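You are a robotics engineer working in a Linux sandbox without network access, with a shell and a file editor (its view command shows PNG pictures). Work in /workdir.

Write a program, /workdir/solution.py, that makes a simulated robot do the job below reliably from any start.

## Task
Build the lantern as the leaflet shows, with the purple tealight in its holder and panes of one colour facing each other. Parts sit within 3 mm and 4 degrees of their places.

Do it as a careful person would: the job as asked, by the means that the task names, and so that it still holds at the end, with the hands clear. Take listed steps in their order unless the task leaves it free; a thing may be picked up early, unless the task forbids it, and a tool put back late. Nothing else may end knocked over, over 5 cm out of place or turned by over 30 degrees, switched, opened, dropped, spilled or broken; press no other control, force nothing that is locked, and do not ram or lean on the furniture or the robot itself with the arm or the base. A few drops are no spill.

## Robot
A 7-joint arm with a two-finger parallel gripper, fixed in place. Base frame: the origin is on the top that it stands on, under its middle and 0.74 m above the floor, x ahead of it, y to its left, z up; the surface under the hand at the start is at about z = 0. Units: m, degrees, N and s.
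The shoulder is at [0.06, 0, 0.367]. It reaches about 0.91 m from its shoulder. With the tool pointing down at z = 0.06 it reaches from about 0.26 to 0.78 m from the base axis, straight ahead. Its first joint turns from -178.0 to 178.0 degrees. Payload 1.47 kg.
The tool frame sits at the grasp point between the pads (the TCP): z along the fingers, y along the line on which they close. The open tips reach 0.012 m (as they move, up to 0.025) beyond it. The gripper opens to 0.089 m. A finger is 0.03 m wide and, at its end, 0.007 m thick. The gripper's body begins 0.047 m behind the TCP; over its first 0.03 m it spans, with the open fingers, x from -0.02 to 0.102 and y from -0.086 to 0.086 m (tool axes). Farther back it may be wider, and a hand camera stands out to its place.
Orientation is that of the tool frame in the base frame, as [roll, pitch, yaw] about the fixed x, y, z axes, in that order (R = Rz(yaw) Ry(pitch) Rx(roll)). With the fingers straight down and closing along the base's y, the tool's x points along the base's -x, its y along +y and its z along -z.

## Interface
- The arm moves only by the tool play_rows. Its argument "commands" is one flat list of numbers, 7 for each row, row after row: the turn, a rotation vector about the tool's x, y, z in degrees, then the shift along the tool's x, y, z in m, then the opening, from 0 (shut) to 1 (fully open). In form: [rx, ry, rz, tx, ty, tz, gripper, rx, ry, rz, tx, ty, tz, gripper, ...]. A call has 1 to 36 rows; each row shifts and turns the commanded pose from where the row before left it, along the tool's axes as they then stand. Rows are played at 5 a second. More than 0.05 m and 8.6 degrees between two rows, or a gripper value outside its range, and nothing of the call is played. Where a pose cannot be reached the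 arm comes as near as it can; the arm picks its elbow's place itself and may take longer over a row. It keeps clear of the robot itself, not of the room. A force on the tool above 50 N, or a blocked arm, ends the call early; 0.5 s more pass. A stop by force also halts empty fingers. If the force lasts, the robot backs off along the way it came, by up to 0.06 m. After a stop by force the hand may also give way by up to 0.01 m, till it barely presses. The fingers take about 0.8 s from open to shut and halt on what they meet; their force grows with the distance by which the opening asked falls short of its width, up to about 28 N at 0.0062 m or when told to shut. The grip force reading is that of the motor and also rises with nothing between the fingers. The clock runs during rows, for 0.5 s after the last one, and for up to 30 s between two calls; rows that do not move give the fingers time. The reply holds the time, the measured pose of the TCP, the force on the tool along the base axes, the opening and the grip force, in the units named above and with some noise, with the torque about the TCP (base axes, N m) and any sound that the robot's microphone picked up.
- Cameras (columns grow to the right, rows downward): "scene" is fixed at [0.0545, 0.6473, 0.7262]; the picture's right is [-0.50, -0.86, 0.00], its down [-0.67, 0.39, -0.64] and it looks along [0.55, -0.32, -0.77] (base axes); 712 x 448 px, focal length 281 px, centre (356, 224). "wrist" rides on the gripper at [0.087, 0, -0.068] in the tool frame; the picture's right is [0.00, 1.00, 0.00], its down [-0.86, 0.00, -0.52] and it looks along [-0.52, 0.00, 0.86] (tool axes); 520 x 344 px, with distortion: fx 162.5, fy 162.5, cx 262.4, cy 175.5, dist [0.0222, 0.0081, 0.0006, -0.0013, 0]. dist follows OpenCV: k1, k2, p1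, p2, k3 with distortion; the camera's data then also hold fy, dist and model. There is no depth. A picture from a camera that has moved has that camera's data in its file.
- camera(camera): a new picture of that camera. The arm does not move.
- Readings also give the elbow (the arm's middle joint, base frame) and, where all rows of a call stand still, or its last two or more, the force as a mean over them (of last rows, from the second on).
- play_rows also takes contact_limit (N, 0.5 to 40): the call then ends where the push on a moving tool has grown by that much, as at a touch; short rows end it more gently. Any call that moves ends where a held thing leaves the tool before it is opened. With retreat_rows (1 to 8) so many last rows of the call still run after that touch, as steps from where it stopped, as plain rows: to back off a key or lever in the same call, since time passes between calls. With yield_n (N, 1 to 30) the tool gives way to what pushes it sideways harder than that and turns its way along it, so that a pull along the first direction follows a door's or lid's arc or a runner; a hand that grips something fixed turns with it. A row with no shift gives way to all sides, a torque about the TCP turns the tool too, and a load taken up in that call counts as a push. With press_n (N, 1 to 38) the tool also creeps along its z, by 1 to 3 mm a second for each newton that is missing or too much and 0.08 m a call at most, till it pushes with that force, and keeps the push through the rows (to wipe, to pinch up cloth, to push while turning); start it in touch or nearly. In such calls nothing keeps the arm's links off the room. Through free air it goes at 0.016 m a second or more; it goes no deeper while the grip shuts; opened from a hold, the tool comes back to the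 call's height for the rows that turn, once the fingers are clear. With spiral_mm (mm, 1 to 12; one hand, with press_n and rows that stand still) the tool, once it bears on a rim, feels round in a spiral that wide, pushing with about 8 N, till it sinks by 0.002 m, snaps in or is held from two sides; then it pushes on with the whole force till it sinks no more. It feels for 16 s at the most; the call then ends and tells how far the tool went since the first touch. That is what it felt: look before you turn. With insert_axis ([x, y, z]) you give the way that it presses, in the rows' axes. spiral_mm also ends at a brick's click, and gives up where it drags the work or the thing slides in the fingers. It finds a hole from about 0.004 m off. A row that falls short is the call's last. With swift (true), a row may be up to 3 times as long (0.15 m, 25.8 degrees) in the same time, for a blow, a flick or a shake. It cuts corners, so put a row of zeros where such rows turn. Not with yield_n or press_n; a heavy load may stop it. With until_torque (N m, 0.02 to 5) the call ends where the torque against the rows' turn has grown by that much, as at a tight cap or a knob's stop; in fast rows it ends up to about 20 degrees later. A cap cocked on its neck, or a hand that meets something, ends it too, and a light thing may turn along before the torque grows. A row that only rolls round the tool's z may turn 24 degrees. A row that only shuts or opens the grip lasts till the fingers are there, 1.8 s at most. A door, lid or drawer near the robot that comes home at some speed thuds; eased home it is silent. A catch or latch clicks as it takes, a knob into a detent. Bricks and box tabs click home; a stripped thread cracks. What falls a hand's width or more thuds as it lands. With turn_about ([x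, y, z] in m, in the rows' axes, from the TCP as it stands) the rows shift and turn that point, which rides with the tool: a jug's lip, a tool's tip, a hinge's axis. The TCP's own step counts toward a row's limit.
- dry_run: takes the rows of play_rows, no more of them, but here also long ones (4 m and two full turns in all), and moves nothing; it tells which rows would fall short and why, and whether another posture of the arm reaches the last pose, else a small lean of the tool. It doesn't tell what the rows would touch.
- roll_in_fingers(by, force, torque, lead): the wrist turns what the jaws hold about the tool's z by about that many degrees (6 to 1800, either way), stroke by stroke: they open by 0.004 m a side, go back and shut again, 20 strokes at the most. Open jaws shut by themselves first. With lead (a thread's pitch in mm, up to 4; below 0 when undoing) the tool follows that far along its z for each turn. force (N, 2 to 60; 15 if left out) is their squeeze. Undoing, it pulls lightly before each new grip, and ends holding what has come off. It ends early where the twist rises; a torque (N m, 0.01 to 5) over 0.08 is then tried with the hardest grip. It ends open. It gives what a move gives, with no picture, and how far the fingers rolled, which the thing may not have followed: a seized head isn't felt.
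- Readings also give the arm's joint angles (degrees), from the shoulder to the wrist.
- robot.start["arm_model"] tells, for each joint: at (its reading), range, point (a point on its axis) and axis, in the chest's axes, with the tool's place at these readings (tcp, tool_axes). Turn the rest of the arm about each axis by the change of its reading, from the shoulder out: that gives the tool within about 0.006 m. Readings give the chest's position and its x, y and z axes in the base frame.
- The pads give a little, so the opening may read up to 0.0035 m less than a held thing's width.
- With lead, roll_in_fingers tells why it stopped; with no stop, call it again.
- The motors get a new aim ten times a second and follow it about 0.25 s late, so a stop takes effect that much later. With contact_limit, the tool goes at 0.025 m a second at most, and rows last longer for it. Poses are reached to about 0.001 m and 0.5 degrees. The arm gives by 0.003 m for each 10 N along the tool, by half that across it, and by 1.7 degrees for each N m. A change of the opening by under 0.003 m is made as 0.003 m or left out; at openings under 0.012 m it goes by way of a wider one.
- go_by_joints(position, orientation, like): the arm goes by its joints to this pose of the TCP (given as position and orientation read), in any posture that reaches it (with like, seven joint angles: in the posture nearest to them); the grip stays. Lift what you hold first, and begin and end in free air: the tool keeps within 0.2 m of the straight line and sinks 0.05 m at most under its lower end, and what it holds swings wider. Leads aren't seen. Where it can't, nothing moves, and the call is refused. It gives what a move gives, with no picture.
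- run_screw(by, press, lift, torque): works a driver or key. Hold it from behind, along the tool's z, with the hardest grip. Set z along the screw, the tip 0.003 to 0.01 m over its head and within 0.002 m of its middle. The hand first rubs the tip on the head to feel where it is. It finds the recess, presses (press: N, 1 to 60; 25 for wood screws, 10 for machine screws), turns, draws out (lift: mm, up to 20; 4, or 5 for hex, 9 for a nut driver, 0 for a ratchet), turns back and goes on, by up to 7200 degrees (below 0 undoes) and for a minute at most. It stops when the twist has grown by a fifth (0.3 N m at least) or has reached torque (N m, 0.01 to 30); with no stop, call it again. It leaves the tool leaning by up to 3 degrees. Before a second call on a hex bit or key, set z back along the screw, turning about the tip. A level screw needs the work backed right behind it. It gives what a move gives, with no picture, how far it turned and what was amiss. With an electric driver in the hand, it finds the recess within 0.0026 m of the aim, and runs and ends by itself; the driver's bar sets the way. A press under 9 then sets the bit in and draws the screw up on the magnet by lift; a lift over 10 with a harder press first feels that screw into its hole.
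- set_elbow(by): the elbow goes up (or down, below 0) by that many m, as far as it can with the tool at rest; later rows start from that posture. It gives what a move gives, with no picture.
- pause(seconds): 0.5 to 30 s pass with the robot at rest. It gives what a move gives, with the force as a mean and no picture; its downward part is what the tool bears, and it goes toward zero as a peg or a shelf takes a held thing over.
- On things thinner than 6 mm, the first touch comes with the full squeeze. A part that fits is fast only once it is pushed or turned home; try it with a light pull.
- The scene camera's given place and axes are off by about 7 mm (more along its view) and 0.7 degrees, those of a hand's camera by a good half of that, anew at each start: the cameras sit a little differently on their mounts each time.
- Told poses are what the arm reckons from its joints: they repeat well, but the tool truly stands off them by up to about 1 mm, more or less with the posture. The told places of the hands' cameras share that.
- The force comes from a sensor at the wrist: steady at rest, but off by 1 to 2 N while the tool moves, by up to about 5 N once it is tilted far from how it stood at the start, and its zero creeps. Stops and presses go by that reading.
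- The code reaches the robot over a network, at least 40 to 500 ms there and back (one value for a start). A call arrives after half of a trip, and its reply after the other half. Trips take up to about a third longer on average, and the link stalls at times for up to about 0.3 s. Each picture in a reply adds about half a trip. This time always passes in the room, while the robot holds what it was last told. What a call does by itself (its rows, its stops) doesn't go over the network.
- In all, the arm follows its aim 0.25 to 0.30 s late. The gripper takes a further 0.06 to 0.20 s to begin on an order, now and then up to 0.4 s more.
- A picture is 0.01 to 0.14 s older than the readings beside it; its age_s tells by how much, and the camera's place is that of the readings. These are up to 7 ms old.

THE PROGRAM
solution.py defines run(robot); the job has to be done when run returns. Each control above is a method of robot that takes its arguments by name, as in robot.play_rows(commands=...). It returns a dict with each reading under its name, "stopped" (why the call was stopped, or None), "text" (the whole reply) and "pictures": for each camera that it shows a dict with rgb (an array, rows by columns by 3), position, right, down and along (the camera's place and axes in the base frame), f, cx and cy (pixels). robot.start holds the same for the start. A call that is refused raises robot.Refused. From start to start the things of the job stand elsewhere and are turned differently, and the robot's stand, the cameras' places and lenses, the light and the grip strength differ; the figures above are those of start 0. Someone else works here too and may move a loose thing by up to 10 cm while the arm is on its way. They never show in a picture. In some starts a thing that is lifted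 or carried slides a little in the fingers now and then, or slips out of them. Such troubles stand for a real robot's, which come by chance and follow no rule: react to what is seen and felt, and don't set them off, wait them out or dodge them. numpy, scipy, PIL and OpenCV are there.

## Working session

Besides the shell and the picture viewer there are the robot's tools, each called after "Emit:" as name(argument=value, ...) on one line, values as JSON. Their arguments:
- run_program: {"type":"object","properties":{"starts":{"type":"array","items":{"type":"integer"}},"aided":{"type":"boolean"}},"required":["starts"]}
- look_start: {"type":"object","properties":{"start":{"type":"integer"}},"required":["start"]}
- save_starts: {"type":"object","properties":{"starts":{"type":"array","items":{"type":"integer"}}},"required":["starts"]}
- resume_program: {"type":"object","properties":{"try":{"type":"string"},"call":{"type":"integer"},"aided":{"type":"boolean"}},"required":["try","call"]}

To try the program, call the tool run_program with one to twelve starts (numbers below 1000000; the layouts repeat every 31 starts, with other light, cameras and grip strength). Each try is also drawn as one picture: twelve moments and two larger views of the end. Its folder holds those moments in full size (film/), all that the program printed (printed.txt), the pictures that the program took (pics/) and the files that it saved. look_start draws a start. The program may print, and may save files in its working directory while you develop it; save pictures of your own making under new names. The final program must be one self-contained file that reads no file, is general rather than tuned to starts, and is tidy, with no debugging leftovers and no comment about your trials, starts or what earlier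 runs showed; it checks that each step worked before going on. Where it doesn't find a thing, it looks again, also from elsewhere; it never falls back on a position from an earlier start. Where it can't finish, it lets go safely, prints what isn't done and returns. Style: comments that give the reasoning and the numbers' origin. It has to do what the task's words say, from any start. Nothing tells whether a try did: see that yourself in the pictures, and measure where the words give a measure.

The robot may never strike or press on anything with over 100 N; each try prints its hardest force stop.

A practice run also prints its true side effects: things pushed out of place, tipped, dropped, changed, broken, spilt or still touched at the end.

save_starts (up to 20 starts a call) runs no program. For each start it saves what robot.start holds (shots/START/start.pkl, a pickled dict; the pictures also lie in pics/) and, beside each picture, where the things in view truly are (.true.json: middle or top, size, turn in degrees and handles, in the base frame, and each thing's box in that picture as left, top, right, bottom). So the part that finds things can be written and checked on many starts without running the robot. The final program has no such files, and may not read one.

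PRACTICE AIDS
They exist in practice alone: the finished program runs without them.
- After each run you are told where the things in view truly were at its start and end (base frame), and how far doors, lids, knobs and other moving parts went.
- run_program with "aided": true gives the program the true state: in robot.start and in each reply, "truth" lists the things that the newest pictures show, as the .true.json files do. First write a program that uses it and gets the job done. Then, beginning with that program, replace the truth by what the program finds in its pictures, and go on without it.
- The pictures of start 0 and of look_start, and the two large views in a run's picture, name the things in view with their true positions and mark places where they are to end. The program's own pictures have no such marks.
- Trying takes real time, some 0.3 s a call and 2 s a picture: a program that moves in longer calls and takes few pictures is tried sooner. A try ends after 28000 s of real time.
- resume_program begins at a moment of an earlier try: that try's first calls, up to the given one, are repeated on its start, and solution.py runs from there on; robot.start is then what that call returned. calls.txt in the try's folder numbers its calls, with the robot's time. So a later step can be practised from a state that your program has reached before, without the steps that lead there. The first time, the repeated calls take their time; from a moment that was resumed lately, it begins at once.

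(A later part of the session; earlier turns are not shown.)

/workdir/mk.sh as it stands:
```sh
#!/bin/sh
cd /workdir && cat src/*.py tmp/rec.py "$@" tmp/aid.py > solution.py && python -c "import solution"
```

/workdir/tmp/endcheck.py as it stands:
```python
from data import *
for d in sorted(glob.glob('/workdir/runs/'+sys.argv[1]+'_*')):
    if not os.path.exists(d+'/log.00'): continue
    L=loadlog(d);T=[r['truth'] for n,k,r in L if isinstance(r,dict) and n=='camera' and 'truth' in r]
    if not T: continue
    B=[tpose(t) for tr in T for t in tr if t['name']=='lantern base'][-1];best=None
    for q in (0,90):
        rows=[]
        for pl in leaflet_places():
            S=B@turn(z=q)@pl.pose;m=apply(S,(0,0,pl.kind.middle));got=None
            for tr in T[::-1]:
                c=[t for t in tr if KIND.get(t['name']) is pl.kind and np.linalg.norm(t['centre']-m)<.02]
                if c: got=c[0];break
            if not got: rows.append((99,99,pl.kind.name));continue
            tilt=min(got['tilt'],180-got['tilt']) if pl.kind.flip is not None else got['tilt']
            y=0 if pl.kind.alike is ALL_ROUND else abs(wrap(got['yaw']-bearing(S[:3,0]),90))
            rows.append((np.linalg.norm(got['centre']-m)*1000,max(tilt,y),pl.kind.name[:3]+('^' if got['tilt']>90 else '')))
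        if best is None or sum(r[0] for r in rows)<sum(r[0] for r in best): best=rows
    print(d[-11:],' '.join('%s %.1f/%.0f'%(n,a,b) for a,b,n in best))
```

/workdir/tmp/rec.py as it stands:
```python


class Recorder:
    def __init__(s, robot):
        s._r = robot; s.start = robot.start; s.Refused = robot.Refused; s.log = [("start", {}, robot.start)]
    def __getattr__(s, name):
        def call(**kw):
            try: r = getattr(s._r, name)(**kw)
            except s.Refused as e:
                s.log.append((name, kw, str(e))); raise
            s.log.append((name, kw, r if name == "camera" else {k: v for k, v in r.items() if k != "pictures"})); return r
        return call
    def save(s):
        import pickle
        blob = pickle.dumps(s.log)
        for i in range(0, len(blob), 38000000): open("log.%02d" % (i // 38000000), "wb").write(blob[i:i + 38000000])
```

```bash
cd /workdir/tmp && ./nt 039_start103 30 200; echo; ./nt 040_start34 0 600
```

```text
37 measured post 0.98 <0 -3 -4 L93/90> 1
37   usual 0.98 <0 -2 -1 L90/90>
37   grooves 0.00 <0 -2 0 L90/90>
40   grooves 0.02 <0 -2 0 L90/90>
44   grooves 0.02 <0 -2 0 L90/90>
49   grooves 0.01 <0 -2 0 L90/90>
49 drag post lean 50.00 [-38.0 -46.4 0.0] False
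55   dragged [17.6 21.5 -0.4] [0.4 1.3 0.8] stopped in row 14: the force on the tool changed by as much a
65 measured post 0.13 <-13 -37 -9 L91/90> 2
65   usual 0.15 <-13 -35 -8 L91/90>
65 SETBACK the post is not where it was seen
84 found cap 0.23139606 <0 -1 -3 L4/0>
101 measured post 0.92 <-1 1 2 L91/90> 2
101   usual 0.91 <-1 1 0 L91/90>
101   grooves 0.23 <-1 1 0 L90/90>
101 drag post lean 20.00 [-3.8 -29.8 0.0] False
106   dragged [-1.5 0.1 0.5] [0.5 0.8 0.4] None
113 measured post 0.75 <10 -22 1 L90/90> 2
113   usual 0.71 <10 -22 0 L90/90>
113   grooves 0.21 <10 -22 0 L90/90>
113 pick post tool lean 30.00 in part 60.00 at target 60.00 drop 0.00
118   expect post [0.5 0.2 0.1] 0.49
125   gripped 16.00 [-0.0 -0.3 -0.1] [0.0 0.1 -0.3] [0.5 -0.8 0.1 0.3 -0.3 -0.1]
142   try 0 0 height -23.48 [1.1 0.7 1.4]
154 measured post 0.85 <1 0 0 L0/180 y92.1> 3
154   grooves 0.14 <1 0 0 L0/180 y92.1>
154 pick post tool lean 0.05 in part 0.00 at target 0.01 drop 0.00
159   expect post [-1.1 -0.6 -1.3] 0.99
161   gripped 16.30 [-0.1 0.0 -0.5] [0.0 -0.1 0.2] [-0.1 -0.4 -0.1 0.5 -0.1 0.0]
170   expect base [0.1 0.0 -0.0] 0.80
181   try 0 0 height 0.13 [0.6 1.1 1.3]
192     grooves 0.49 True
192 build
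192 cpu 115.50

27 found cap 0.2510663 <-2 -1 -1 L3/0>
42 measured orange pane 0.84 <-1 0 1 L90/90> 3
42   usual 0.43 <0 0 -9 L90/90>
42 drag orange pane lean 30.00 [-20.0 40.3 0.0] False
49   dragged [-0.2 -0.8 17.1] [-1.0 0.4 1.3] None
58 measured orange pane 0.40 <-15 28 1 L90/90> 3
58   usual 0.25 <-13 28 -9 L90/90>
58 SETBACK the orange pane is not where it was seen
77 found cap 0.25429016 <-2 0 -2 L2/0>
84 pinch post 1
106 measured orange pane 0.89 <-1 0 1 L90/90> 3
106   usual 0.44 <0 0 -9 L90/90>
106 drag orange pane lean 0.00 [-19.9 40.3 0.0] True
112   dragged [0.1 0.1 -8.0] [-0.6 0.4 0.8] None
121 measured orange pane 0.41 <-13 30 1 L90/90> 3
121   usual 0.26 <-13 32 -9 L90/90>
121 SETBACK the orange pane is not where it was seen
140 found cap 0.26789352 <-2 -1 -2 L4/0>
161 measured orange pane 0.91 <0 0 1 L90/90> 3
161   usual 0.44 <0 1 -9 L90/90>
161 drag orange pane lean 0.00 [-24.4 54.8 0.0] True
166   dragged [-0.9 -0.3 -16.7] [-0.9 0.8 1.0] None
180 measured orange pane 0.36 <-19 37 0 L88/90> 3
180   usual 0.29 <-17 36 -10 L90/90>
180 SETBACK the orange pane is not where it was seen
205 found cap 0.25677538 <-1 0 -1 L2/0>
222 measured orange pane 0.87 <-1 0 1 L90/90> 3
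222   usual 0.44 <0 0 -9 L90/90>
222 drag orange pane lean 0.00 [-25.1 54.5 0.0] True
228   dragged [0.2 1.5 -12.0] [-1.1 0.6 0.5] None
240 measured orange pane 0.40 <-16 36 1 L90/90> 3
240   usual 0.31 <-16 35 -10 L90/90>
240 SETBACK the orange pane is not where it was seen
259 found cap 0.28430855 <-2 -1 -2 L2/0>
276 measured orange pane 0.82 <-1 0 1 L90/90> 3
276   usual 0.41 <0 1 -9 L90/90>
276 drag orange pane lean 10.00 [-12.3 27.4 0.0] False
283   dragged [1.0 0.8 17.7] [-0.5 0.3 1.0] None
296 measured orange pane 0.84 <0 0 1 L90/90> 3
296   usual 0.46 <0 2 -9 L90/90>
296 drag orange pane lean 50.00 [-12.4 27.3 0.0] True
303   dragged [0.8 -3.7 -3.0] [-2.8 -5.1 7.2] None
318 measured orange pane 0.11 <-16 -8 0 L89/91> 3
318   usual 0.12 <-23 2 -18 L90/91>
318 SETBACK the orange pane is not where it was seen
337 found cap 0.26829895 <-2 -1 -2 L5/0>
358 measured orange pane 0.82 <0 0 0 L89/91> 3
358   usual 0.48 <0 -2 -10 L90/91>
358 drag orange pane lean 30.00 [-22.3 55.7 0.0] True
364   dragged [0.8 -2.8 -13.0] [-0.2 -0.9 3.7] None
376 measured orange pane 0.82 <-1 0 0 L86/94> 3
376   usual 0.45 <-1 0 3 L90/94>
376 drag orange pane lean 0.00 [-20.2 22.2 0.0] True
381   dragged [1.0 -0.3 -0.7] [0.4 -0.2 3.3] None
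394 measured orange pane 0.81 <-1 0 1 L86/94> 3
394   usual 0.55 <0 -1 4 L90/94>
394 drag orange pane lean 0.00 [-5.6 59.7 0.0] True
399   dragged [0.6 0.3 -6.8] [-0.5 -0.7 4.5] None
408 measured orange pane 0.83 <-1 0 0 L90/90> 3
408   usual 0.82 <-1 0 0 L90/90>
408 pick orange pane tool lean 10.00 in part 80.00 at target 79.99 drop 0.05
413   expect orange pane [1.3 0.7 0.4] 1.00
425   gripped 83.70 [0.7 0.1 -0.5] [-0.2 0.2 -0.1] [-0.1 0.4 3.9 -1.0 -1.8 0.0]
436   held [0.1 1.3 -1.9] [0.5 -0.2 -0.1] 0.94 <-1 0 0 L0/180 y0.6>
441   try 0 0 height -0.06 [-1.9 -0.1 -0.2]
449   pushed home -0.21
457   sits orange pane 1.31 <-2 0 -1 L0/180 y-0.2>
457 build
457 cpu 193.46
```

```bash
cd /workdir && ./mk.sh && grep -c RESUME solution.py; cat tmp/aid.py | head -50
```

```text
0

NOTES=[]
def note(*a):
    f=lambda v: ('%.2f'%v if isinstance(v,float) else '['+' '.join('%.1f'%x for x in np.ravel(v))+']' if isinstance(v,(np.ndarray,list)) else str(v))
    NOTES.append('%d '%(len(REC.log)-1)+' '.join(f(v) for v in a))
KINDS={'lantern base':BASE,'candle holder':HOLDER,'purple tealight':TEALIGHT,'corner post':POST,'top frame':FRAME,'chimney cap':CAP,'orange pane':ORANGE,'green pane':GREEN,'post board':BOARD,'pane board':BOARD,'lantern leaflet':LEAFLET}
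def err(part):
    if not hasattr(REC,'log'): return ''
    """estimate less the truth, from the newest pictures that show the part"""
    best=None;n=0
    for name,kw,r in REC.log[::-1]:
        if name!='camera': continue
        n+=1
        for t in r.get('truth',[]):
            if KINDS.get(t['name']) is part.kind and t.get('size'):
                d=(part.middle-t['centre'])*1000
                if best is None or np.linalg.norm(d)<np.linalg.norm(best[0])-1: best=d,t
        if n>=8 or (best and np.linalg.norm(best[0])<20): break
    if not best: return '<L%.0f>'%lean(part.pose)
    d,t=best
    return '<%.0f %.0f %.0f L%.0f/%d%s>'%(*(d.round()+0),lean(part.pose),t['tilt'],' y%.1f'%wrap(bearing(part.pose[:3,0])-t['yaw'],360 if part.kind is POST else 90) if part.kind.alike is not ALL_ROUND and lean(part.pose)<20 else '')
_run=run
def run(robot):
    global REC
    import traceback,time
    REC=Recorder(robot)
    try: _run(REC)
    except Exception as e:
        note(traceback.format_exc()[-300:]);print(NOTES[-1])
    finally:
        note('cpu',time.process_time());REC.save();open('notes.txt','w').write('\n'.join(NOTES)+'\n')
```

Emit:
run_program(starts=[124,125,126,127,128,129,130,131], aided=true)

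```text
start 124: the program ran to its end; ended at 1086 s after 613 calls; force stops 0; side effects: none; picture: runs/041_start124/film.png
truly, at the start (base frame, m): lantern base middle [0.494, -0.019, 0.013], turned -144.0 degrees; corner post middle [0.748, 0.201, 0.076], turned 45.0 degrees; orange pane middle [0.366, -0.149, 0.062], turned -54.0 degrees; corner post middle [0.71, 0.162, 0.076], turned 135.0 degrees; green pane middle [0.279, -0.213, 0.062], turned -54.0 degrees; corner post middle [0.672, 0.124, 0.076], turned 45.0 degrees; orange pane middle [0.322, -0.181, 0.062], turned -54.0 degrees; corner post middle [0.634, 0.086, 0.076], turned 135.0 degrees; green pane middle [0.235, -0.245, 0.062], turned -54.0 degrees; candle holder middle [0.654, 0.358, 0.012], turned 133.0 degrees; purple tealight middle [0.559, 0.134, 0.017], turned 140.0 degrees; top frame middle [0.225, -0.098, 0.022], turned -144.0 degrees; chimney cap middle [0.632, 0.271, 0.032], turned 45.0 degrees; post board middle [0.626, 0.208, 0.013], turned -135.0 degrees
truly, at the end (base frame, m): lantern base middle [0.494, -0.019, 0.013], turned -144.0 degrees; corner post middle [0.43, -0.008, 0.075], turned -54.0 degrees; orange pane middle [0.467, 0.019, 0.079], turned 36.0 degrees; corner post middle [0.504, 0.046, 0.075], turned -144.0 degrees; green pane middle [0.458, -0.046, 0.079], turned -54.0 degrees; corner post middle [0.484, -0.083, 0.075], turned 36.0 degrees; corner post middle [0.559, -0.029, 0.075], turned 126.0 degrees; top frame middle [0.495, -0.018, 0.137], turned -144.0 degrees; chimney cap middle [0.495, -0.018, 0.158], turned 6.0 degrees; lantern leaflet middle [0.639, -0.158, 0.133], turned -139.0 degrees; post board middle [0.626, 0.208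, 0.013], turned -135.0 degrees; pane board middle [0.257, -0.14, 0.014], turned -143.0 degrees
The lantern is built.

start 125: the program ran to its end; ended at 984 s after 589 calls; force stops 0; side effects: none; picture: runs/041_start125/film.png
truly, at the start (base frame, m): lantern base middle [0.417, 0.108, 0.013], turned 149.0 degrees; corner post middle [0.754, 0.194, 0.076], turned 43.0 degrees; orange pane middle [0.339, -0.122, 0.062], turned -43.0 degrees; corner post middle [0.715, 0.158, 0.076], turned 133.0 degrees; green pane middle [0.265, -0.201, 0.062], turned -43.0 degrees; corner post middle [0.675, 0.121, 0.076], turned 43.0 degrees; orange pane middle [0.302, -0.162, 0.062], turned -43.0 degrees; corner post middle [0.635, 0.084, 0.076], turned 133.0 degrees; green pane middle [0.229, -0.241, 0.062], turned -43.0 degrees; candle holder middle [0.665, 0.22, 0.016], turned 122.0 degrees; purple tealight middle [0.614, 0.149, 0.017], turned -108.0 degrees; top frame middle [0.192, -0.098, 0.022], turned -133.0 degrees; chimney cap middle [0.636, 0.326, 0.032], turned -19.0 degrees; lantern leaflet middle [0.606, -0.216, 0.133], turned -135.0 degrees; pane board middle [0.23, -0.134, 0.014], turned -133.0 degrees; post board middle [0.632, 0.207, 0.013], turned -137.0 degrees
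truly, at the end (base frame, m): lantern base middle [0.417, 0.108, 0.013], turned 149.0 degrees; corner post middle [0.402, 0.172, 0.075], turned -121.0 degrees; orange pane middle [0.442, 0.147, 0.079], turned -31.0 degrees; corner post middle [0.481, 0.124, 0.075], turned 149.0 degrees; green pane middle [0.379, 0.133, 0.079], turned 59.0 degrees; corner post middle [0.354, 0.093, 0.075], turned -32.0 degrees; corner post middle [0.433, 0.045, 0.075], turned 58.0 degrees; top frame middle [0.418, 0.109, 0.137], turned -31.0 degrees; chimney cap middle [0.418, 0.109, 0.158], turned -35.0 degrees; post board middle [0.632, 0.207, 0.013], turned -137.0 degrees
The lantern is built.

start 126: the program ran to its end; ended at 951 s after 628 calls; force stops 0; side effects: none; picture: runs/041_start126/film.png
truly, at the start (base frame, m): lantern base middle [0.275, -0.26, 0.013], turned -114.0 degrees; corner post middle [0.621, -0.387, 0.076], turned 0.0 degrees; orange pane middle [0.104, -0.381, 0.062], turned -95.0 degrees; corner post middle [0.567, -0.387, 0.076], turned 90.0 degrees; green pane middle [-0.004, -0.372, 0.062], turned -95.0 degrees; corner post middle [0.513, -0.387, 0.076], turned 0.0 degrees; orange pane middle [0.05, -0.376, 0.062], turned -95.0 degrees; corner post middle [0.459, -0.387, 0.076], turned 90.0 degrees; green pane middle [-0.057, -0.367, 0.062], turned -95.0 degrees; candle holder middle [0.517, -0.221, 0.016], turned 156.0 degrees; purple tealight middle [0.52, -0.434, 0.014], turned -179.0 degrees; top frame middle [0.033, -0.25, 0.022], turned 175.0 degrees; chimney cap middle [0.664, -0.273, 0.028], turned 72.0 degrees; post board middle [0.54, -0.295, 0.013], turned -180.0 degrees; lantern leaflet middle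 [0.295, -0.575, 0.133], turned 180.0 degrees; pane board middle [0.028, -0.302, 0.014], turned 175.0 degrees
truly, at the end (base frame, m): lantern base middle [0.275, -0.26, 0.013], turned -114.0 degrees; corner post middle [0.251, -0.2, 0.075], turned -114.0 degrees; orange pane middle [0.293, -0.219, 0.079], turned -23.0 degrees; corner post middle [0.335, -0.237, 0.075], turned 156.0 degrees; green pane middle [0.232, -0.243, 0.079], turned -113.0 degrees; corner post middle [0.214, -0.284, 0.075], turned -24.0 degrees; corner post middle [0.299, -0.321, 0.075], turned 66.0 degrees; top frame middle [0.275, -0.261, 0.137], turned -114.0 degrees; chimney cap middle [0.275, -0.26, 0.158], turned 19.0 degrees; pane board middle [0.028, -0.302, 0.014], turned 175.0 degrees; lantern leaflet middle [0.295, -0.575, 0.133], turned 180.0 degrees; post board middle [0.54, -0.295, 0.013], turned -180.0 degrees
Setback: the holder is no longer seen where it was.
The lantern is built.

start 127: the program ran to its end; ended at 974 s after 624 calls; force stops 0; side effects: none; picture: runs/041_start127/film.png
truly, at the start (base frame, m): lantern base middle [0.433, -0.011, 0.013], turned -11.0 degrees; corner post middle [0.748, 0.201, 0.076], turned 45.0 degrees; orange pane middle [0.367, -0.152, 0.062], turned -45.0 degrees; corner post middle [0.71, 0.162, 0.076], turned 135.0 degrees; green pane middle [0.291, -0.228, 0.062], turned -45.0 degrees; corner post middle [0.672, 0.124, 0.076], turned 45.0 degrees; orange pane middle [0.329, -0.19, 0.062], turned -45.0 degrees; corner post middle [0.634, 0.086, 0.076], turned 135.0 degrees; green pane middle [0.253, -0.266, 0.062], turned -45.0 degrees; candle holder middle [0.475, 0.189, 0.013], turned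 -24.0 degrees; purple tealight middle [0.566, 0.216, 0.017], turned -125.0 degrees; top frame middle [0.221, -0.122, 0.022], turned -135.0 degrees; chimney cap middle [0.717, 0.26, 0.032], turned -135.0 degrees; post board middle [0.626, 0.208, 0.013], turned -135.0 degrees
truly, at the end (base frame, m): lantern base middle [0.433, -0.011, 0.013], turned -11.0 degrees; corner post middle [0.397, 0.043, 0.075], turned -101.0 degrees; orange pane middle [0.442, 0.035, 0.079], turned -11.0 degrees; corner post middle [0.487, 0.025, 0.075], turned 169.0 degrees; green pane middle [0.388, -0.002, 0.079], turned 79.0 degrees; corner post middle [0.379, -0.047, 0.075], turned -11.0 degrees; orange pane middle [0.425, -0.056, 0.079], turned -11.0 degrees; corner post middle [0.469, -0.065, 0.075], turned 78.0 degrees; top frame middle [0.434, -0.011, 0.137], turned 169.0 degrees; chimney cap middle [0.433, -0.011, 0.158], turned -163.0 degrees; lantern leaflet middle [0.601, -0.189, 0.133], turned -133.0 degrees; pane board middle [0.258, -0.159, 0.014], turned -135.0 degrees
Setback: the arm stopped on its way (the held thing left the tool; the commanded pose is now the measured one).
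The lantern is built.

start 128: the program ran to its end; ended at 999 s after 637 calls; force stops 0; side effects: none; picture: runs/041_start128/film.png
truly, at the start (base frame, m): lantern base middle [0.308, -0.37, 0.013], turned -96.0 degrees; corner post middle [0.621, -0.387, 0.076], turned 0.0 degrees; orange pane middle [0.097, -0.385, 0.062], turned -91.0 degrees; corner post middle [0.567, -0.387, 0.076], turned 90.0 degrees; green pane middle [-0.011, -0.384, 0.062], turned -91.0 degrees; corner post middle [0.513, -0.387, 0.076], turned 0.0 degrees; orange pane middle [0.043, -0.385, 0.062], turned -91.0 degrees; corner post middle [0.459, -0.387, 0.076], turned 90.0 degrees; green pane middle [-0.065, -0.383, 0.062], turned -91.0 degrees; candle holder middle [0.426, -0.191, 0.015], turned 83.0 degrees; purple tealight middle [0.525, -0.325, 0.017], turned -34.0 degrees; top frame middle [0.016, -0.26, 0.022], turned 179.0 degrees; chimney cap middle [0.642, -0.284, 0.032], turned 64.0 degrees; post board middle [0.54, -0.295, 0.013], turned 180.0 degrees; lantern leaflet middle [0.274, -0.562, 0.133], turned -180.0 degrees
truly, at the end (base frame, m): lantern base middle [0.308, -0.37, 0.013], turned -96.0 degrees; corner post middle [0.359, -0.329, 0.075], turned 173.0 degrees; orange pane middle [0.314, -0.324, 0.079], turned -6.0 degrees; corner post middle [0.349, -0.421, 0.075], turned 84.0 degrees; green pane middle [0.262, -0.365, 0.079], turned -96.0 degrees; corner post middle [0.268, -0.319, 0.075], turned -97.0 degrees; corner post middle [0.257, -0.41, 0.075], turned -7.0 degrees; top frame middle [0.309, -0.37, 0.137], turned 173.0 degrees; chimney cap middle [0.308, -0.37, 0.158], turned 42.0 degrees; lantern leaflet middle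 [0.274, -0.562, 0.133], turned -180.0 degrees; pane board middle [0.016, -0.312, 0.014], turned 179.0 degrees
Setback: the tealight is no longer seen where it was.
The lantern is built.

start 129: the program ran to its end; ended at 1173 s after 617 calls; force stops 0; side effects: none; picture: runs/041_start129/film.png
truly, at the start (base frame, m): lantern base middle [0.272, -0.051, 0.013], turned 63.0 degrees; corner post middle [0.642, 0.095, 0.076], turned 45.0 degrees; orange pane middle [0.246, -0.237, 0.062], turned -42.0 degrees; corner post middle [0.604, 0.056, 0.076], turned 135.0 degrees; green pane middle [0.173, -0.318, 0.062], turned -42.0 degrees; corner post middle [0.566, 0.018, 0.076], turned 45.0 degrees; orange pane middle [0.21, -0.277, 0.062], turned -42.0 degrees; corner post middle [0.528, -0.02, 0.076], turned 135.0 degrees; green pane middle [0.137, -0.358, 0.062], turned -42.0 degrees; candle holder middle [0.426, 0.128, 0.016], turned 173.0 degrees; purple tealight middle [0.535, 0.047, 0.017], turned 40.0 degrees; top frame middle [0.098, -0.216, 0.022], turned -132.0 degrees; chimney cap middle [0.594, 0.174, 0.032], turned -54.0 degrees; lantern leaflet middle [0.486, -0.312, 0.133], turned -130.0 degrees; post board middle [0.52, 0.102, 0.013], turned -135.0 degrees
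truly, at the end (base frame, m): lantern base middle [0.272, -0.051, 0.013], turned 63.0 degrees; corner post middle [0.21, -0.071, 0.075], turned -28.0 degrees; orange pane middle [0.294, -0.01, 0.079], turned -27.0 degrees; corner post middle [0.252, 0.011, 0.075], turned -117.0 degrees; green pane middle [0.312, -0.073, 0.079], turned 63.0 degrees; corner post middle [0.334, -0.031, 0.075], turned 151.0 degrees; orange pane middle [0.25, -0.092, 0.079], turned -28.0 degrees; corner post middle [0.291, -0.113, 0.075], turned 62.0 degrees; green pane middle [0.232, -0.029, 0.079], turned 62.0 degrees; top frame middle [0.272, -0.051, 0.137], turned -28.0 degrees; chimney cap middle [0.272, -0.051, 0.158], turned -81.0 degrees; lantern leaflet middle [0.486, -0.312, 0.133], turned -130.0 degrees; pane board middle [0.137, -0.25, 0.014], turned -132.0 degrees
The lantern is built.

start 130: the program ran to its end; ended at 1310 s after 874 calls; force stops 0; side effects: none; picture: runs/041_start130/film.png
truly, at the start (base frame, m): lantern base middle [0.35, 0.051, 0.013], turned 1.0 degrees; corner post middle [0.677, 0.201, 0.076], turned 45.0 degrees; orange pane middle [0.3, -0.168, 0.062], turned -44.0 degrees; corner post middle [0.639, 0.162, 0.076], turned 135.0 degrees; green pane middle [0.225, -0.245, 0.062], turned -44.0 degrees; corner post middle [0.601, 0.124, 0.076], turned 45.0 degrees; orange pane middle [0.262, -0.206, 0.062], turned -44.0 degrees; corner post middle [0.563, 0.086, 0.076], turned 135.0 degrees; green pane middle [0.187, -0.284, 0.062], turned -44.0 degrees; candle holder middle [0.667, 0.27, 0.013], turned 42.0 degrees; purple tealight middle [0.537, 0.172, 0.017], turned -176.0 degrees; top frame middle [0.154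, -0.14, 0.022], turned -134.0 degrees; chimney cap middle [0.535, 0.288, 0.032], turned -40.0 degrees; lantern leaflet middle [0.553, -0.164, 0.133], turned -135.0 degrees; pane board middle [0.191, -0.177, 0.014], turned -134.0 degrees
truly, at the end (base frame, m): lantern base middle [0.35, 0.051, 0.013], turned 1.0 degrees; corner post middle [0.305, 0.004, 0.075], turned 1.0 degrees; orange pane middle [0.35, 0.097, 0.079], turned 1.0 degrees; corner post middle [0.395, 0.098, 0.075], turned -179.0 degrees; corner post middle [0.304, 0.096, 0.075], turned -89.0 degrees; corner post middle [0.397, 0.006, 0.075], turned 92.0 degrees; top frame middle [0.351, 0.05, 0.137], turned -89.0 degrees; chimney cap middle [0.35, 0.051, 0.158], turned -55.0 degrees; post board middle [0.555, 0.209, 0.013], turned -135.0 degrees; lantern leaflet middle [0.553, -0.164, 0.133], turned -135.0 degrees
Setback: the post is not seen in its place.
The lantern is built.

start 131: the program ran to its end; ended at 1182 s after 674 calls; force stops 0; side effects: none; picture: runs/041_start131/film.png
truly, at the start (base frame, m): lantern base middle [0.333, 0.322, 0.013], turned -26.0 degrees; corner post middle [0.4, 0.627, 0.076], turned 85.0 degrees; orange pane middle [0.371, 0.103, 0.062], turned 3.0 degrees; corner post middle [0.395, 0.574, 0.076], turned 175.0 degrees; green pane middle [0.377, -0.005, 0.062], turned 3.0 degrees; corner post middle [0.39, 0.52, 0.076], turned 85.0 degrees; orange pane middle [0.374, 0.049, 0.062], turned 3.0 degrees; corner post middle [0.385, 0.466, 0.076], turned 175.0 degrees; green pane middle [0.38, -0.059, 0.062], turned 3.0 degrees; candle holder middle [0.218, 0.499, 0.016], turned 85.0 degrees; purple tealight middle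 [0.296, 0.544, 0.017], turned -134.0 degrees; top frame middle [0.252, 0.013, 0.022], turned -87.0 degrees; chimney cap middle [0.305, 0.65, 0.032], turned -3.0 degrees; post board middle [0.301, 0.555, 0.013], turned -95.0 degrees
truly, at the end (base frame, m): lantern base middle [0.333, 0.322, 0.013], turned -26.0 degrees; corner post middle [0.272, 0.301, 0.075], turned -26.0 degrees; corner post middle [0.312, 0.384, 0.075], turned -117.0 degrees; corner post middle [0.355, 0.261, 0.075], turned 64.0 degrees; orange pane middle [0.292, 0.343, 0.079], turned 64.0 degrees; corner post middle [0.395, 0.344, 0.075], turned 154.0 degrees; top frame middle [0.334, 0.323, 0.137], turned -116.0 degrees; chimney cap middle [0.334, 0.322, 0.158], turned -29.0 degrees; post board middle [0.301, 0.555, 0.013], turned -95.0 degrees; lantern leaflet middle [0.561, 0.253, 0.133], turned -92.0 degrees
The lantern is built.
```

```bash
cd /workdir/tmp; python endcheck.py 041; for s in 126 127 128 130; do echo == $s; grep -B7 -A1 SETBACK ../runs/041_start$s/notes.txt | cut -c1-120; done
```

```text
41_start124 hol 1.0/0 tea 1.1/0 pos 0.3/0 pos 0.8/0 pos 0.8/0 pos 0.9/0 ora 1.6/0 ora 0.9/0 gre 0.9/0 gre 1.3/0 top 1.5/0 cap 1.4/0
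41_start125 hol 0.0/0 tea 1.1/0 pos 0.7/1 pos 0.3/1 pos 0.9/0 pos 1.1/0 ora 1.0/0 ora 1.5/0 gre 1.8/0 gre 2.0/0 top 1.5/0 cap 1.4/0
41_start126 hol 0.0/0 tea 0.5/0 pos 0.8/0 pos 1.0/0 pos 0.7/0 pos 0.7/0 ora 1.3/1 ora 1.3/0 gre 2.0/1 gre 1.4/1 top 1.1/0 cap 0.0/0
41_start127 hol 0.0/0 tea 0.5/0 pos 0.4/0 pos 0.4/0 pos 0.4/0 pos 0.4/1 ora 1.0/0 ora 0.9/0 gre 0.6/0 gre 0.9/0 top 1.1/0 cap 0.0/0
41_start128 hol 1.0/0 tea 0.5/0 pos 0.4/1 pos 1.0/1 pos 1.0/1 pos 0.4/0 ora 1.3/0 ora 1.0/0 gre 0.6/0 gre 1.0/0 top 1.1/1 cap 0.0/0
41_start129 hol 0.0/0 tea 0.5/0 pos 0.2/1 pos 1.1/1 pos 0.2/2 pos 0.2/0 ora 1.2/1 ora 1.2/0 gre 1.6/0 gre 1.6/1 top 0.5/1 cap 0.0/0
41_start130 hol 1.0/0 tea 1.1/0 pos 0.3/0 pos 0.8/0 pos 0.3/0 pos 0.3/1 ora 0.9/0 ora 1.1/0 gre 0.5/0 gre 1.1/0 top 1.5/0 cap 0.0/0
41_start131 hol 1.0/0 tea 2.3/0 pos 0.5/1 pos 0.5/0 pos 1.0/0 pos 1.0/0 ora 1.0/0 ora 1.2/0 gre 1.4/0 gre 1.0/0 top 1.5/0 cap 1.0/0
== 126
20 found post 0.20758918 <0 1 0 L0/0 y-90.0>
29 calibrated [-1.2 -1.8 0.1] [-0.1 -0.1 -0.0] 1.00 <-1 0 0 L0/0 y0.5>
35 measured holder 0.98 <0 0 1 L1/0> 3
35   usual 0.98 <0 0 0 L0/0>
35   plans 2335 2.43
35 pick holder tool lean 0.00 in part 0.00 at target 0.01 drop 0.00
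39   expect holder [-0.3 0.4 0.4] 0.15
39 SETBACK the holder is no longer seen where it was
59 found base 0.67/<-1 0 0 L0/0 y0.6>
== 127
505   sits top frame 0.75 [0.8 0.0 11.2] <0 0 0 L0/0 y-0.1>
517 measured cap 0.77 <-1 0 -1 L1/0> 3
517   usual 0.77 <-1 0 -1 L0/0>
517   plans 1046 1.01
517 pick cap tool lean 10.00 in part 10.00 at target 9.99 drop 0.00
522   expect cap [-0.2 -0.0 -0.2] 0.84
524   gripped 20.10 [-0.0 -0.0 0.3] [-0.0 -0.0 0.1] [0.0 0.1 0.1 0.0 0.2 -0.1]
530 SETBACK the arm stopped on its way (the held thing left the tool; the commanded pose is now the measured one)
552 found base
== 128
75   lantern moved [0.3 0.1 -0.1] 0.04 0.88 <0 0 0 L0/0 y-0.3>
75   sits holder 0.87 [-0.1 0.1 14.2] <0 0 0 L0/0>
84 measured tealight 0.98 <0 0 -1 L0/0> 3
84   usual 0.97 <0 0 -1 L0/0>
84   plans 444 4.99
84 pick tealight tool lean 20.00 in part 20.00 at target 19.99 drop 0.00
88   expect tealight [0.0 0.0 0.0] 0.00
88 SETBACK the tealight is no longer seen where it was
108 found base 0.48/<1 1 0 L0/0 y-0.5>
== 130
253   try 0 1.50 height 14.90 [0.0 -0.7 0.6]
265   try 0 -1.50 height 15.20 [0.0 -1.0 0.4]
276   try 3 0 height 1.82 [-0.2 -0.2 -0.1]
285   lantern moved [-0.0 -0.5 -0.0] 0.07 0.92 <0 0 0 L0/0 y0.2>
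285   sits post 0.73 [-0.2 6.3 129.8] <0 0 0 L3/3 y-179.8>
285   sits post 0.26 [0.1 0.8 130.0] <0 -1 -27 L0/0 y179.2>
285     grooves 0.04 False
285 SETBACK the post is not seen in its place
310 found base 0.41/<0 0 0 L0/0 y0.3>
```

```bash
cd /workdir/tmp && awk '$1>=118 && $1<=420' ../runs/041_start130/notes.txt | grep -v "found [bfcot]\|found green\|plans\|usual" | cut -c1-120; cat endcheck.py | head -40
```

```text
124   lantern moved [-0.0 0.1 -0.0] 0.01 0.95 <0 0 0 L0/0 y0.1>
124   sits tealight 0.94 [-0.6 0.1 15.0] <0 0 -1 L0/0>
132 measured post 0.91 <0 0 -1 L0/0 y89.7> 3
132   grooves 0.25 <0 0 0 L0/0 y-179.9>
132 pick post tool lean 0.45 in part 0.00 at target 0.01 drop 0.00
137   expect post [0.3 0.1 -1.2] 0.94
143   gripped 16.10 [-0.0 -0.2 -0.4] [0.1 -0.2 0.1] [0.3 0.1 0.1 -0.4 0.3 0.0]
144   drawn 0 [0.3 0.1 -0.4 -0.3 0.5 0.0]
145   drawn 0 [0.2 0.2 -0.2 -0.4 0.4 -0.1]
152   expect base [0.3 -0.2 -0.0] 0.84
157   try 0 0 height -0.09 [-0.1 -0.3 0.3]
168   lantern moved [0.1 0.3 -0.1] 0.04 0.95 <0 0 0 L0/0 y0.2>
168   sits post 0.89 [0.0 0.2 130.0] <0 0 0 L0/0 y-179.8>
168     grooves 0.55 True
178 measured post 0.94 <0 0 0 L0/0 y-93.2> 3
178   grooves 0.46 <0 0 0 L0/0 y-179.9>
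178 pick post tool lean 0.27 in part 0.00 at target 0.01 drop 0.00
183   expect post [0.2 0.1 -1.1] 0.90
186   gripped 16.10 [0.2 0.2 -0.5] [0.1 -0.1 0.1] [-0.3 -0.2 -0.8 0.4 -0.8 0.0]
187   drawn 0 [-0.2 -0.2 -0.8 0.4 -0.4 -0.1]
188   drawn 0 [-0.4 -0.4 -0.7 0.6 -0.9 -0.1]
198   expect base [0.5 -0.7 -0.0] 0.87
210   try 0 0 height 10.09 [-0.8 -0.5 0.2]
213   try 6 6 height 25.99 [-0.4 -0.4 0.2]
217   try 0 0 height 15.50 [-0.3 -0.8 0.3]
229   try 1.50 0 height 15.10 [0.3 -0.9 0.8]
241   try -1.50 0 height 15.20 [0.1 -0.4 0.1]
253   try 0 1.50 height 14.90 [0.0 -0.7 0.6]
265   try 0 -1.50 height 15.20 [0.0 -1.0 0.4]
276   try 3 0 height 1.82 [-0.2 -0.2 -0.1]
285   lantern moved [-0.0 -0.5 -0.0] 0.07 0.92 <0 0 0 L0/0 y0.2>
285   sits post 0.73 [-0.2 6.3 129.8] <0 0 0 L3/3 y-179.8>
285   sits post 0.26 [0.1 0.8 130.0] <0 -1 -27 L0/0 y179.2>
285     grooves 0.04 False
285 SETBACK the post is not seen in its place
310   lantern moved [-0.2 0.6 0.1] -0.01 0.86 <0 0 0 L0/0 y0.2>
310 found post 0.26093748 <1 -1 0 L0/0 y-0.2>
310 found post 0.2250421 <1 -2 0 L0/0 y-0.2>
310 found post 0.25774503 <1 1 2 L43/43>
317   lantern moved [0.1 -0.4 -0.1] 0.02 0.95 <0 0 0 L0/0 y0.3>
317   sits post 0.91 [0.2 6.0 129.8] <0 0 0 L3/3 y-179.8>
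317   sits post 0.31 [-1.4 -0.3 130.0] <-39 0 5 L1/43 y-179.7>
317     grooves 0.05 False
325 measured post 0.61 <3 -2 1 L43/43> 3
325   grooves 0.07 <1 -1 1 L43/43>
328   grooves 0.11 <1 -1 1 L43/43>
328 pick post tool lean 17.30 in part 60.00 at target 60.00 drop 0.00
334   expect post [-1.5 -3.7 1.5] 0.71
338   gripped 16.30 [0.3 0.1 -0.2] [-0.1 -0.3 -0.1] [-0.2 0.2 -0.1 0.7 0.2 -0.2]
339   drawn 0 [0.1 -0.1 -0.5 0.2 0.3 0.0]
340   drawn 0 [0.4 -0.1 -0.4 0.3 0.6 0.2]
350   expect base [-0.0 -0.1 -0.0] 0.98
363   try 0 0 height 1.76 [-0.2 -1.8 2.2]
375   lantern moved [0.1 0.2 0.0] -0.08 0.94 <0 0 0 L0/0 y0.2>
375   sits post 0.89 [-0.1 0.6 130.0] <0 0 0 L0/0 y-179.8>
375   sits post 0.62 [-0.0 -0.4 130.0] <0 0 0 L0/0 y179.1>
375     grooves 0.51 True
386 measured post 0.93 <1 0 -9 L0/0 y-1.7> 3
386   grooves 0.21 <0 0 0 L0/0 y179.7>
386 pick post tool lean 0.15 in part 0.00 at target 0.00 drop 0.00
391   expect post [0.4 -0.1 -0.9] 0.91
398   gripped 16.10 [-0.2 0.2 0.5] [0.4 -0.2 0.0] [0.2 -0.2 0.5 0.0 -0.2 -0.1]
399   drawn 0 [-0.1 0.3 -0.2 -0.4 -0.2 0.0]
400   drawn 0 [-0.3 0.1 -0.2 -0.1 -0.4 0.1]
409   expect base [0.3 0.1 -0.0] 0.91
from data import *
for d in sorted(glob.glob('/workdir/runs/'+sys.argv[1]+'_*')):
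    if not os.path.exists(d+'/log.00'): continue
    L=loadlog(d);T=[r['truth'] for n,k,r in L if isinstance(r,dict) and n=='camera' and 'truth' in r]
    if not T: continue
    B=[tpose(t) for tr in T for t in tr if t['name']=='lantern base'][-1];best=None
    for q in (0,90):
        rows=[]
        for pl in leaflet_places():
            S=B@turn(z=q)@pl.pose;m=apply(S,(0,0,pl.kind.middle));got=None
            for tr in T[::-1]:
                c=[t for t in tr if KIND.get(t['name']) is pl.kind and np.linalg.norm(t['centre']-m)<.02]
                if c: got=c[0];break
            if not got: rows.append((99,99,pl.kind.name));continue
            tilt=min(got['tilt'],180-got['tilt']) if pl.kind.flip is not None else got['tilt']
            y=0 if pl.kind.alike is ALL_ROUND else abs(wrap(got['yaw']-bearing(S[:3,0]),90))
            rows.append((np.linalg.norm(got['centre']-m)*1000,max(tilt,y),pl.kind.name[:3]+('^' if got['tilt']>90 else '')))
        if best is None or sum(r[0] for r in rows)<sum(r[0] for r in best): best=rows
    print(d[-11:],' '.join('%s %.1f/%.0f'%(n,a,b) for a,b,n in best))
```

Emit:
run_program(starts=[132,133,134,135,136,137,138,139], aided=true)

```text
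start 132: the program ran to its end; ended at 1094 s after 676 calls; force stops 0; side effects: none; picture: runs/042_start132/film.png
truly, at the start (base frame, m): lantern base middle [0.3, 0.276, 0.013], turned 47.0 degrees; corner post middle [0.387, 0.621, 0.076], turned 90.0 degrees; orange pane middle [0.357, 0.104, 0.062], turned -1.0 degrees; corner post middle [0.387, 0.567, 0.076], turned -180.0 degrees; green pane middle [0.356, -0.004, 0.062], turned -1.0 degrees; corner post middle [0.387, 0.513, 0.076], turned 90.0 degrees; orange pane middle [0.356, 0.05, 0.062], turned -1.0 degrees; corner post middle [0.387, 0.459, 0.076], turned -180.0 degrees; green pane middle [0.355, -0.058, 0.062], turned -1.0 degrees; candle holder middle [0.217, 0.476, 0.016], turned 90.0 degrees; purple tealight middle [0.304, 0.502, 0.017], turned -64.0 degrees; top frame middle [0.232, 0.023, 0.022], turned -91.0 degrees; chimney cap middle [0.268, 0.627, 0.032], turned 166.0 degrees; lantern leaflet middle [0.553, 0.297, 0.133], turned -89.0 degrees; post board middle [0.295, 0.54, 0.013], turned -90.0 degrees; pane board middle [0.284, 0.023, 0.014], turned -91.0 degrees
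truly, at the end (base frame, m): lantern base middle [0.3, 0.276, 0.013], turned 47.0 degrees; corner post middle [0.235, 0.273, 0.075], turned -43.0 degrees; corner post middle [0.298, 0.341, 0.075], turned -133.0 degrees; corner post middle [0.303, 0.21, 0.075], turned 47.0 degrees; orange pane middle [0.267, 0.308, 0.079], turned 48.0 degrees; corner post middle [0.365, 0.279, 0.075], turned 137.0 degrees; top frame middle [0.301, 0.276, 0.137], turned -43.0 degrees; chimney cap middle [0.301, 0.275, 0.158], turned 139.0 degrees; post board middle [0.295, 0.54, 0.013], turned -90.0 degrees; lantern leaflet middle [0.553, 0.297, 0.133], turned -89.0 degrees; pane board middle [0.284, 0.023, 0.014], turned -91.0 degrees
Setback: the arm stopped on its way (stopped in row 5: the held thing left the tool; the commanded pose is now the measured one).
The lantern is built.

start 133: the program ran to its end; ended at 1010 s after 586 calls; force stops 0; side effects: none; picture: runs/042_start133/film.png
truly, at the start (base frame, m): lantern base middle [0.342, 0.264, 0.013], turned 148.0 degrees; corner post middle [0.387, 0.621, 0.076], turned 90.0 degrees; orange pane middle [0.389, 0.104, 0.062], turned -8.0 degrees; corner post middle [0.387, 0.567, 0.076], turned -180.0 degrees; green pane middle [0.375, -0.003, 0.062], turned -8.0 degrees; corner post middle [0.387, 0.513, 0.076], turned 90.0 degrees; orange pane middle [0.382, 0.051, 0.062], turned -8.0 degrees; corner post middle [0.387, 0.459, 0.076], turned -180.0 degrees; green pane middle [0.368, -0.056, 0.062], turned -8.0 degrees; candle holder middle [0.173, 0.425, 0.015], turned -34.0 degrees; purple tealight middle [0.291, 0.432, 0.017], turned -51.0 degrees; top frame middle [0.255, 0.038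, 0.022], turned -98.0 degrees; chimney cap middle [0.259, 0.519, 0.032], turned -75.0 degrees; post board middle [0.295, 0.54, 0.013], turned -90.0 degrees
truly, at the end (base frame, m): lantern base middle [0.342, 0.264, 0.013], turned 148.0 degrees; corner post middle [0.279, 0.249, 0.075], turned -32.0 degrees; orange pane middle [0.303, 0.289, 0.079], turned 59.0 degrees; corner post middle [0.327, 0.328, 0.075], turned -122.0 degrees; corner post middle [0.357, 0.201, 0.075], turned 58.0 degrees; corner post middle [0.406, 0.28, 0.075], turned 148.0 degrees; green pane middle [0.367, 0.304, 0.079], turned -31.0 degrees; top frame middle [0.342, 0.264, 0.137], turned -32.0 degrees; chimney cap middle [0.342, 0.265, 0.158], turned -107.0 degrees; lantern leaflet middle [0.572, 0.255, 0.133], turned -92.0 degrees; post board middle [0.295, 0.54, 0.013], turned -90.0 degrees; pane board middle [0.307, 0.032, 0.014], turned -98.0 degrees
The lantern is built.

start 134: the program ran to its end; ended at 1250 s after 668 calls; force stops 0; side effects: none; picture: runs/042_start134/film.png
truly, at the start (base frame, m): lantern base middle [0.501, 0.051, 0.013], turned -122.0 degrees; corner post middle [0.784, 0.236, 0.076], turned 45.0 degrees; orange pane middle [0.385, -0.1, 0.062], turned -48.0 degrees; corner post middle [0.745, 0.198, 0.076], turned 135.0 degrees; green pane middle [0.305, -0.172, 0.062], turned -48.0 degrees; corner post middle [0.707, 0.16, 0.076], turned 45.0 degrees; orange pane middle [0.345, -0.136, 0.062], turned -48.0 degrees; corner post middle [0.669, 0.121, 0.076], turned 135.0 degrees; green pane middle [0.265, -0.209, 0.062], turned -48.0 degrees; candle holder middle [0.486, 0.244, 0.012], turned -141.0 degrees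; purple tealight middle [0.579, 0.162, 0.015], turned 153.0 degrees; top frame middle [0.24, -0.064, 0.022], turned -138.0 degrees; chimney cap middle [0.691, 0.317, 0.032], turned 174.0 degrees; pane board middle [0.275, -0.102, 0.014], turned -138.0 degrees; lantern leaflet middle [0.628, -0.146, 0.133], turned -132.0 degrees
truly, at the end (base frame, m): lantern base middle [0.501, 0.051, 0.013], turned -122.0 degrees; corner post middle [0.486, 0.114, 0.075], turned -122.0 degrees; corner post middle [0.564, 0.066, 0.075], turned 148.0 degrees; green pane middle [0.461, 0.075, 0.079], turned 58.0 degrees; corner post middle [0.437, 0.036, 0.075], turned -32.0 degrees; corner post middle [0.515, -0.012, 0.075], turned 58.0 degrees; top frame middle [0.501, 0.051, 0.137], turned 148.0 degrees; chimney cap middle [0.501, 0.052, 0.158], turned 157.0 degrees; post board middle [0.661, 0.244, 0.013], turned -135.0 degrees; lantern leaflet middle [0.628, -0.146, 0.133], turned -132.0 degrees; pane board middle [0.275, -0.102, 0.014], turned -138.0 degrees
Setback: the holder is no longer seen where it was.
The lantern is built.

start 135: the program ran to its end; ended at 994 s after 579 calls; force stops 0; side effects: none; picture: runs/042_start135/film.png
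truly, at the start (base frame, m): lantern base middle [0.335, -0.363, 0.013], turned 6.0 degrees; corner post middle [0.729, -0.383, 0.076], turned 3.0 degrees; orange pane middle [0.206, -0.328, 0.062], turned -88.0 degrees; corner post middle [0.675, -0.386, 0.076], turned 93.0 degrees; green pane middle [0.098, -0.332, 0.062], turned -88.0 degrees; corner post middle [0.621, -0.389, 0.076], turned 3.0 degrees; orange pane middle [0.152, -0.33, 0.062], turned -88.0 degrees; corner post middle [0.567, -0.392, 0.076], turned 93.0 degrees; green pane middle [0.044, -0.334, 0.062], turned -88.0 degrees; candle holder middle [0.671, -0.205, 0.016], turned 157.0 degrees; purple tealight middle [0.543, -0.327, 0.017], turned -120.0 degrees; top frame middle [0.118, -0.207, 0.022], turned -178.0 degrees; chimney cap middle [0.686, -0.293, 0.032], turned 10.0 degrees; lantern leaflet middle [0.382, -0.548, 0.133], turned -180.0 degrees; post board middle [0.643, -0.296, 0.013], turned -177.0 degrees; pane board middle [0.12, -0.259, 0.014], turned -178.0 degrees
truly, at the end (base frame, m): lantern base middle [0.335, -0.363, 0.013], turned 6.0 degrees; corner post middle [0.376, -0.312, 0.075], turned -174.0 degrees; orange pane middle [0.289, -0.368, 0.079], turned -84.0 degrees; corner post middle [0.295, -0.414, 0.075], turned 6.0 degrees; green pane middle [0.331, -0.318, 0.079], turned 7.0 degrees; corner post middle [0.284, -0.323, 0.075], turned -84.0 degrees; corner post middle [0.386, -0.404, 0.075], turned 97.0 degrees; top frame middle [0.336, -0.364, 0.137], turned 97.0 degrees; chimney cap middle [0.335, -0.363, 0.158], turned -13.0 degrees; lantern leaflet middle [0.382, -0.548, 0.133], turned -180.0 degrees; pane board middle [0.12, -0.259, 0.014], turned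 -178.0 degrees
The lantern is built.

start 136: the program ran to its end; ended at 1393 s after 738 calls; force stops 0; side effects: none; picture: runs/042_start136/film.png
truly, at the start (base frame, m): lantern base middle [0.477, 0.03, 0.013], turned 57.0 degrees; corner post middle [0.759, 0.21, 0.076], turned 46.0 degrees; orange pane middle [0.362, -0.139, 0.062], turned -55.0 degrees; corner post middle [0.721, 0.171, 0.076], turned 136.0 degrees; green pane middle [0.273, -0.201, 0.062], turned -55.0 degrees; corner post middle [0.684, 0.132, 0.076], turned 46.0 degrees; orange pane middle [0.317, -0.17, 0.062], turned -55.0 degrees; corner post middle [0.646, 0.094, 0.076], turned 136.0 degrees; green pane middle [0.229, -0.231, 0.062], turned -55.0 degrees; candle holder middle [0.555, 0.232, 0.016], turned -155.0 degrees; purple tealight middle [0.776, 0.161, 0.014], turned -138.0 degrees; top frame middle [0.223, -0.084, 0.022], turned -145.0 degrees; chimney cap middle [0.678, 0.261, 0.032], turned -63.0 degrees; post board middle [0.637, 0.216, 0.013], turned -134.0 degrees
truly, at the end (base frame, m): lantern base middle [0.477, 0.03, 0.013], turned 57.0 degrees; corner post middle [0.463, 0.094, 0.075], turned -123.0 degrees; corner post middle [0.49, -0.034, 0.075], turned 57.0 degrees; green pane middle [0.437, 0.055, 0.079], turned 56.0 degrees; corner post middle [0.413, 0.017, 0.075], turned -33.0 degrees; orange pane middle [0.501, 0.068, 0.079], turned -33.0 degrees; corner post middle [0.54, 0.043, 0.075], turned 147.0 degrees; top frame middle [0.477, 0.031, 0.137], turned 147.0 degrees; chimney cap middle [0.477, 0.031, 0.158], turned -81.0 degrees; post board middle [0.636, 0.216, 0.013], turned -134.0 degrees; lantern leaflet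 middle [0.634, -0.154, 0.133], turned -136.0 degrees; pane board middle [0.253, -0.127, 0.014], turned -145.0 degrees
The lantern is built.

start 137: the program ran to its end; ended at 1024 s after 625 calls; force stops 0; side effects: none; picture: runs/042_start137/film.png
truly, at the start (base frame, m): lantern base middle [0.37, 0.07, 0.013], turned -95.0 degrees; corner post middle [0.76, 0.189, 0.076], turned 39.0 degrees; orange pane middle [0.352, -0.146, 0.062], turned -45.0 degrees; corner post middle [0.718, 0.156, 0.076], turned 129.0 degrees; green pane middle [0.275, -0.222, 0.062], turned -45.0 degrees; corner post middle [0.675, 0.122, 0.076], turned 39.0 degrees; orange pane middle [0.313, -0.184, 0.062], turned -45.0 degrees; corner post middle [0.633, 0.088, 0.076], turned 129.0 degrees; green pane middle [0.237, -0.26, 0.062], turned -45.0 degrees; candle holder middle [0.623, 0.23, 0.016], turned 116.0 degrees; purple tealight middle [0.649, 0.16, 0.017], turned -122.0 degrees; top frame middle [0.206, -0.116, 0.022], turned -135.0 degrees; chimney cap middle [0.709, 0.298, 0.032], turned 39.0 degrees; post board middle [0.639, 0.211, 0.013], turned -141.0 degrees; lantern leaflet middle [0.618, -0.195, 0.133], turned -135.0 degrees
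truly, at the end (base frame, m): lantern base middle [0.37, 0.07, 0.013], turned -95.0 degrees; corner post middle [0.329, 0.12, 0.075], turned -95.0 degrees; orange pane middle [0.375, 0.115, 0.079], turned -5.0 degrees; corner post middle [0.42, 0.111, 0.075], turned 175.0 degrees; green pane middle [0.325, 0.074, 0.079], turned 85.0 degrees; corner post middle [0.32, 0.028, 0.075], turned -5.0 degrees; corner post middle [0.412, 0.019, 0.075], turned 85.0 degrees; top frame middle [0.371, 0.069, 0.137], turned 175.0 degrees; chimney cap middle [0.37, 0.07, 0.158], turned 20.0 degrees; pane board middle [0.243, -0.152, 0.014], turned -135.0 degrees; post board middle [0.639, 0.211, 0.013], turned -141.0 degrees
The lantern is built.

start 138: the program ran to its end; ended at 1060 s after 692 calls; force stops 0; side effects: none; picture: runs/042_start138/film.png
truly, at the start (base frame, m): lantern base middle [0.425, 0.09, 0.013], turned 148.0 degrees; corner post middle [0.786, 0.239, 0.076], turned 47.0 degrees; orange pane middle [0.376, -0.103, 0.062], turned -47.0 degrees; corner post middle [0.75, 0.2, 0.076], turned 137.0 degrees; green pane middle [0.297, -0.178, 0.062], turned -47.0 degrees; corner post middle [0.713, 0.16, 0.076], turned 47.0 degrees; orange pane middle [0.336, -0.14, 0.062], turned -47.0 degrees; corner post middle [0.676, 0.12, 0.076], turned 137.0 degrees; green pane middle [0.258, -0.215, 0.062], turned -47.0 degrees; candle holder middle [0.589, 0.293, 0.016], turned 16.0 degrees; purple tealight middle [0.548, 0.209, 0.017], turned -49.0 degrees; top frame middle [0.23, -0.07, 0.022], turned -137.0 degrees; chimney cap middle [0.702, 0.263, 0.032], turned 106.0 degrees; post board middle [0.664, 0.242, 0.013], turned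 -133.0 degrees
truly, at the end (base frame, m): lantern base middle [0.425, 0.09, 0.013], turned 148.0 degrees; corner post middle [0.41, 0.154, 0.075], turned -122.0 degrees; corner post middle [0.488, 0.104, 0.075], turned 148.0 degrees; green pane middle [0.385, 0.114, 0.079], turned 58.0 degrees; corner post middle [0.361, 0.076, 0.075], turned -32.0 degrees; orange pane middle [0.449, 0.13, 0.079], turned -33.0 degrees; corner post middle [0.439, 0.027, 0.075], turned 57.0 degrees; top frame middle [0.425, 0.09, 0.137], turned 148.0 degrees; chimney cap middle [0.425, 0.09, 0.158], turned 104.0 degrees; pane board middle [0.266, -0.108, 0.014], turned -136.0 degrees
The lantern is built.

start 139: the program ran to its end; ended at 974 s after 660 calls; force stops 0; side effects: none; picture: runs/042_start139/film.png
truly, at the start (base frame, m): lantern base middle [0.326, 0.289, 0.013], turned -153.0 degrees; corner post middle [0.395, 0.618, 0.076], turned 82.0 degrees; orange pane middle [0.367, 0.106, 0.062], turned -1.0 degrees; corner post middle [0.387, 0.564, 0.076], turned 172.0 degrees; green pane middle [0.366, -0.002, 0.062], turned -1.0 degrees; corner post middle [0.38, 0.511, 0.076], turned 82.0 degrees; orange pane middle [0.366, 0.052, 0.062], turned -1.0 degrees; corner post middle [0.373, 0.457, 0.076], turned 172.0 degrees; green pane middle [0.365, -0.056, 0.062], turned -1.0 degrees; candle holder middle [0.342, 0.591, 0.016], turned 159.0 degrees; purple tealight middle [0.25, 0.556, 0.017], turned -58.0 degrees; top frame middle [0.242, 0.025, 0.022], turned -91.0 degrees; chimney cap middle [0.227, 0.658, 0.032], turned -124.0 degrees; post board middle [0.293, 0.55, 0.013], turned -98.0 degrees
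truly, at the end (base frame, m): lantern base middle [0.326, 0.289, 0.013], turned -153.0 degrees; corner post middle [0.264, 0.31, 0.075], turned -63.0 degrees; corner post middle [0.346, 0.351, 0.075], turned -153.0 degrees; green pane middle [0.284, 0.27, 0.079], turned 116.0 degrees; corner post middle [0.305, 0.228, 0.075], turned 27.0 degrees; orange pane middle [0.306, 0.331, 0.079], turned 26.0 degrees; corner post middle [0.388, 0.269, 0.075], turned 117.0 degrees; top frame middle [0.326, 0.29, 0.137], turned -153.0 degrees; chimney cap middle [0.326, 0.29, 0.158], turned -156.0 degrees; lantern leaflet middle [0.574, 0.254, 0.133], turned -92.0 degrees; post board middle [0.293, 0.55, 0.013], turned -98.0 degrees; pane board middle [0.294, 0.024, 0.014], turned -91.0 degrees
The lantern is built.
```

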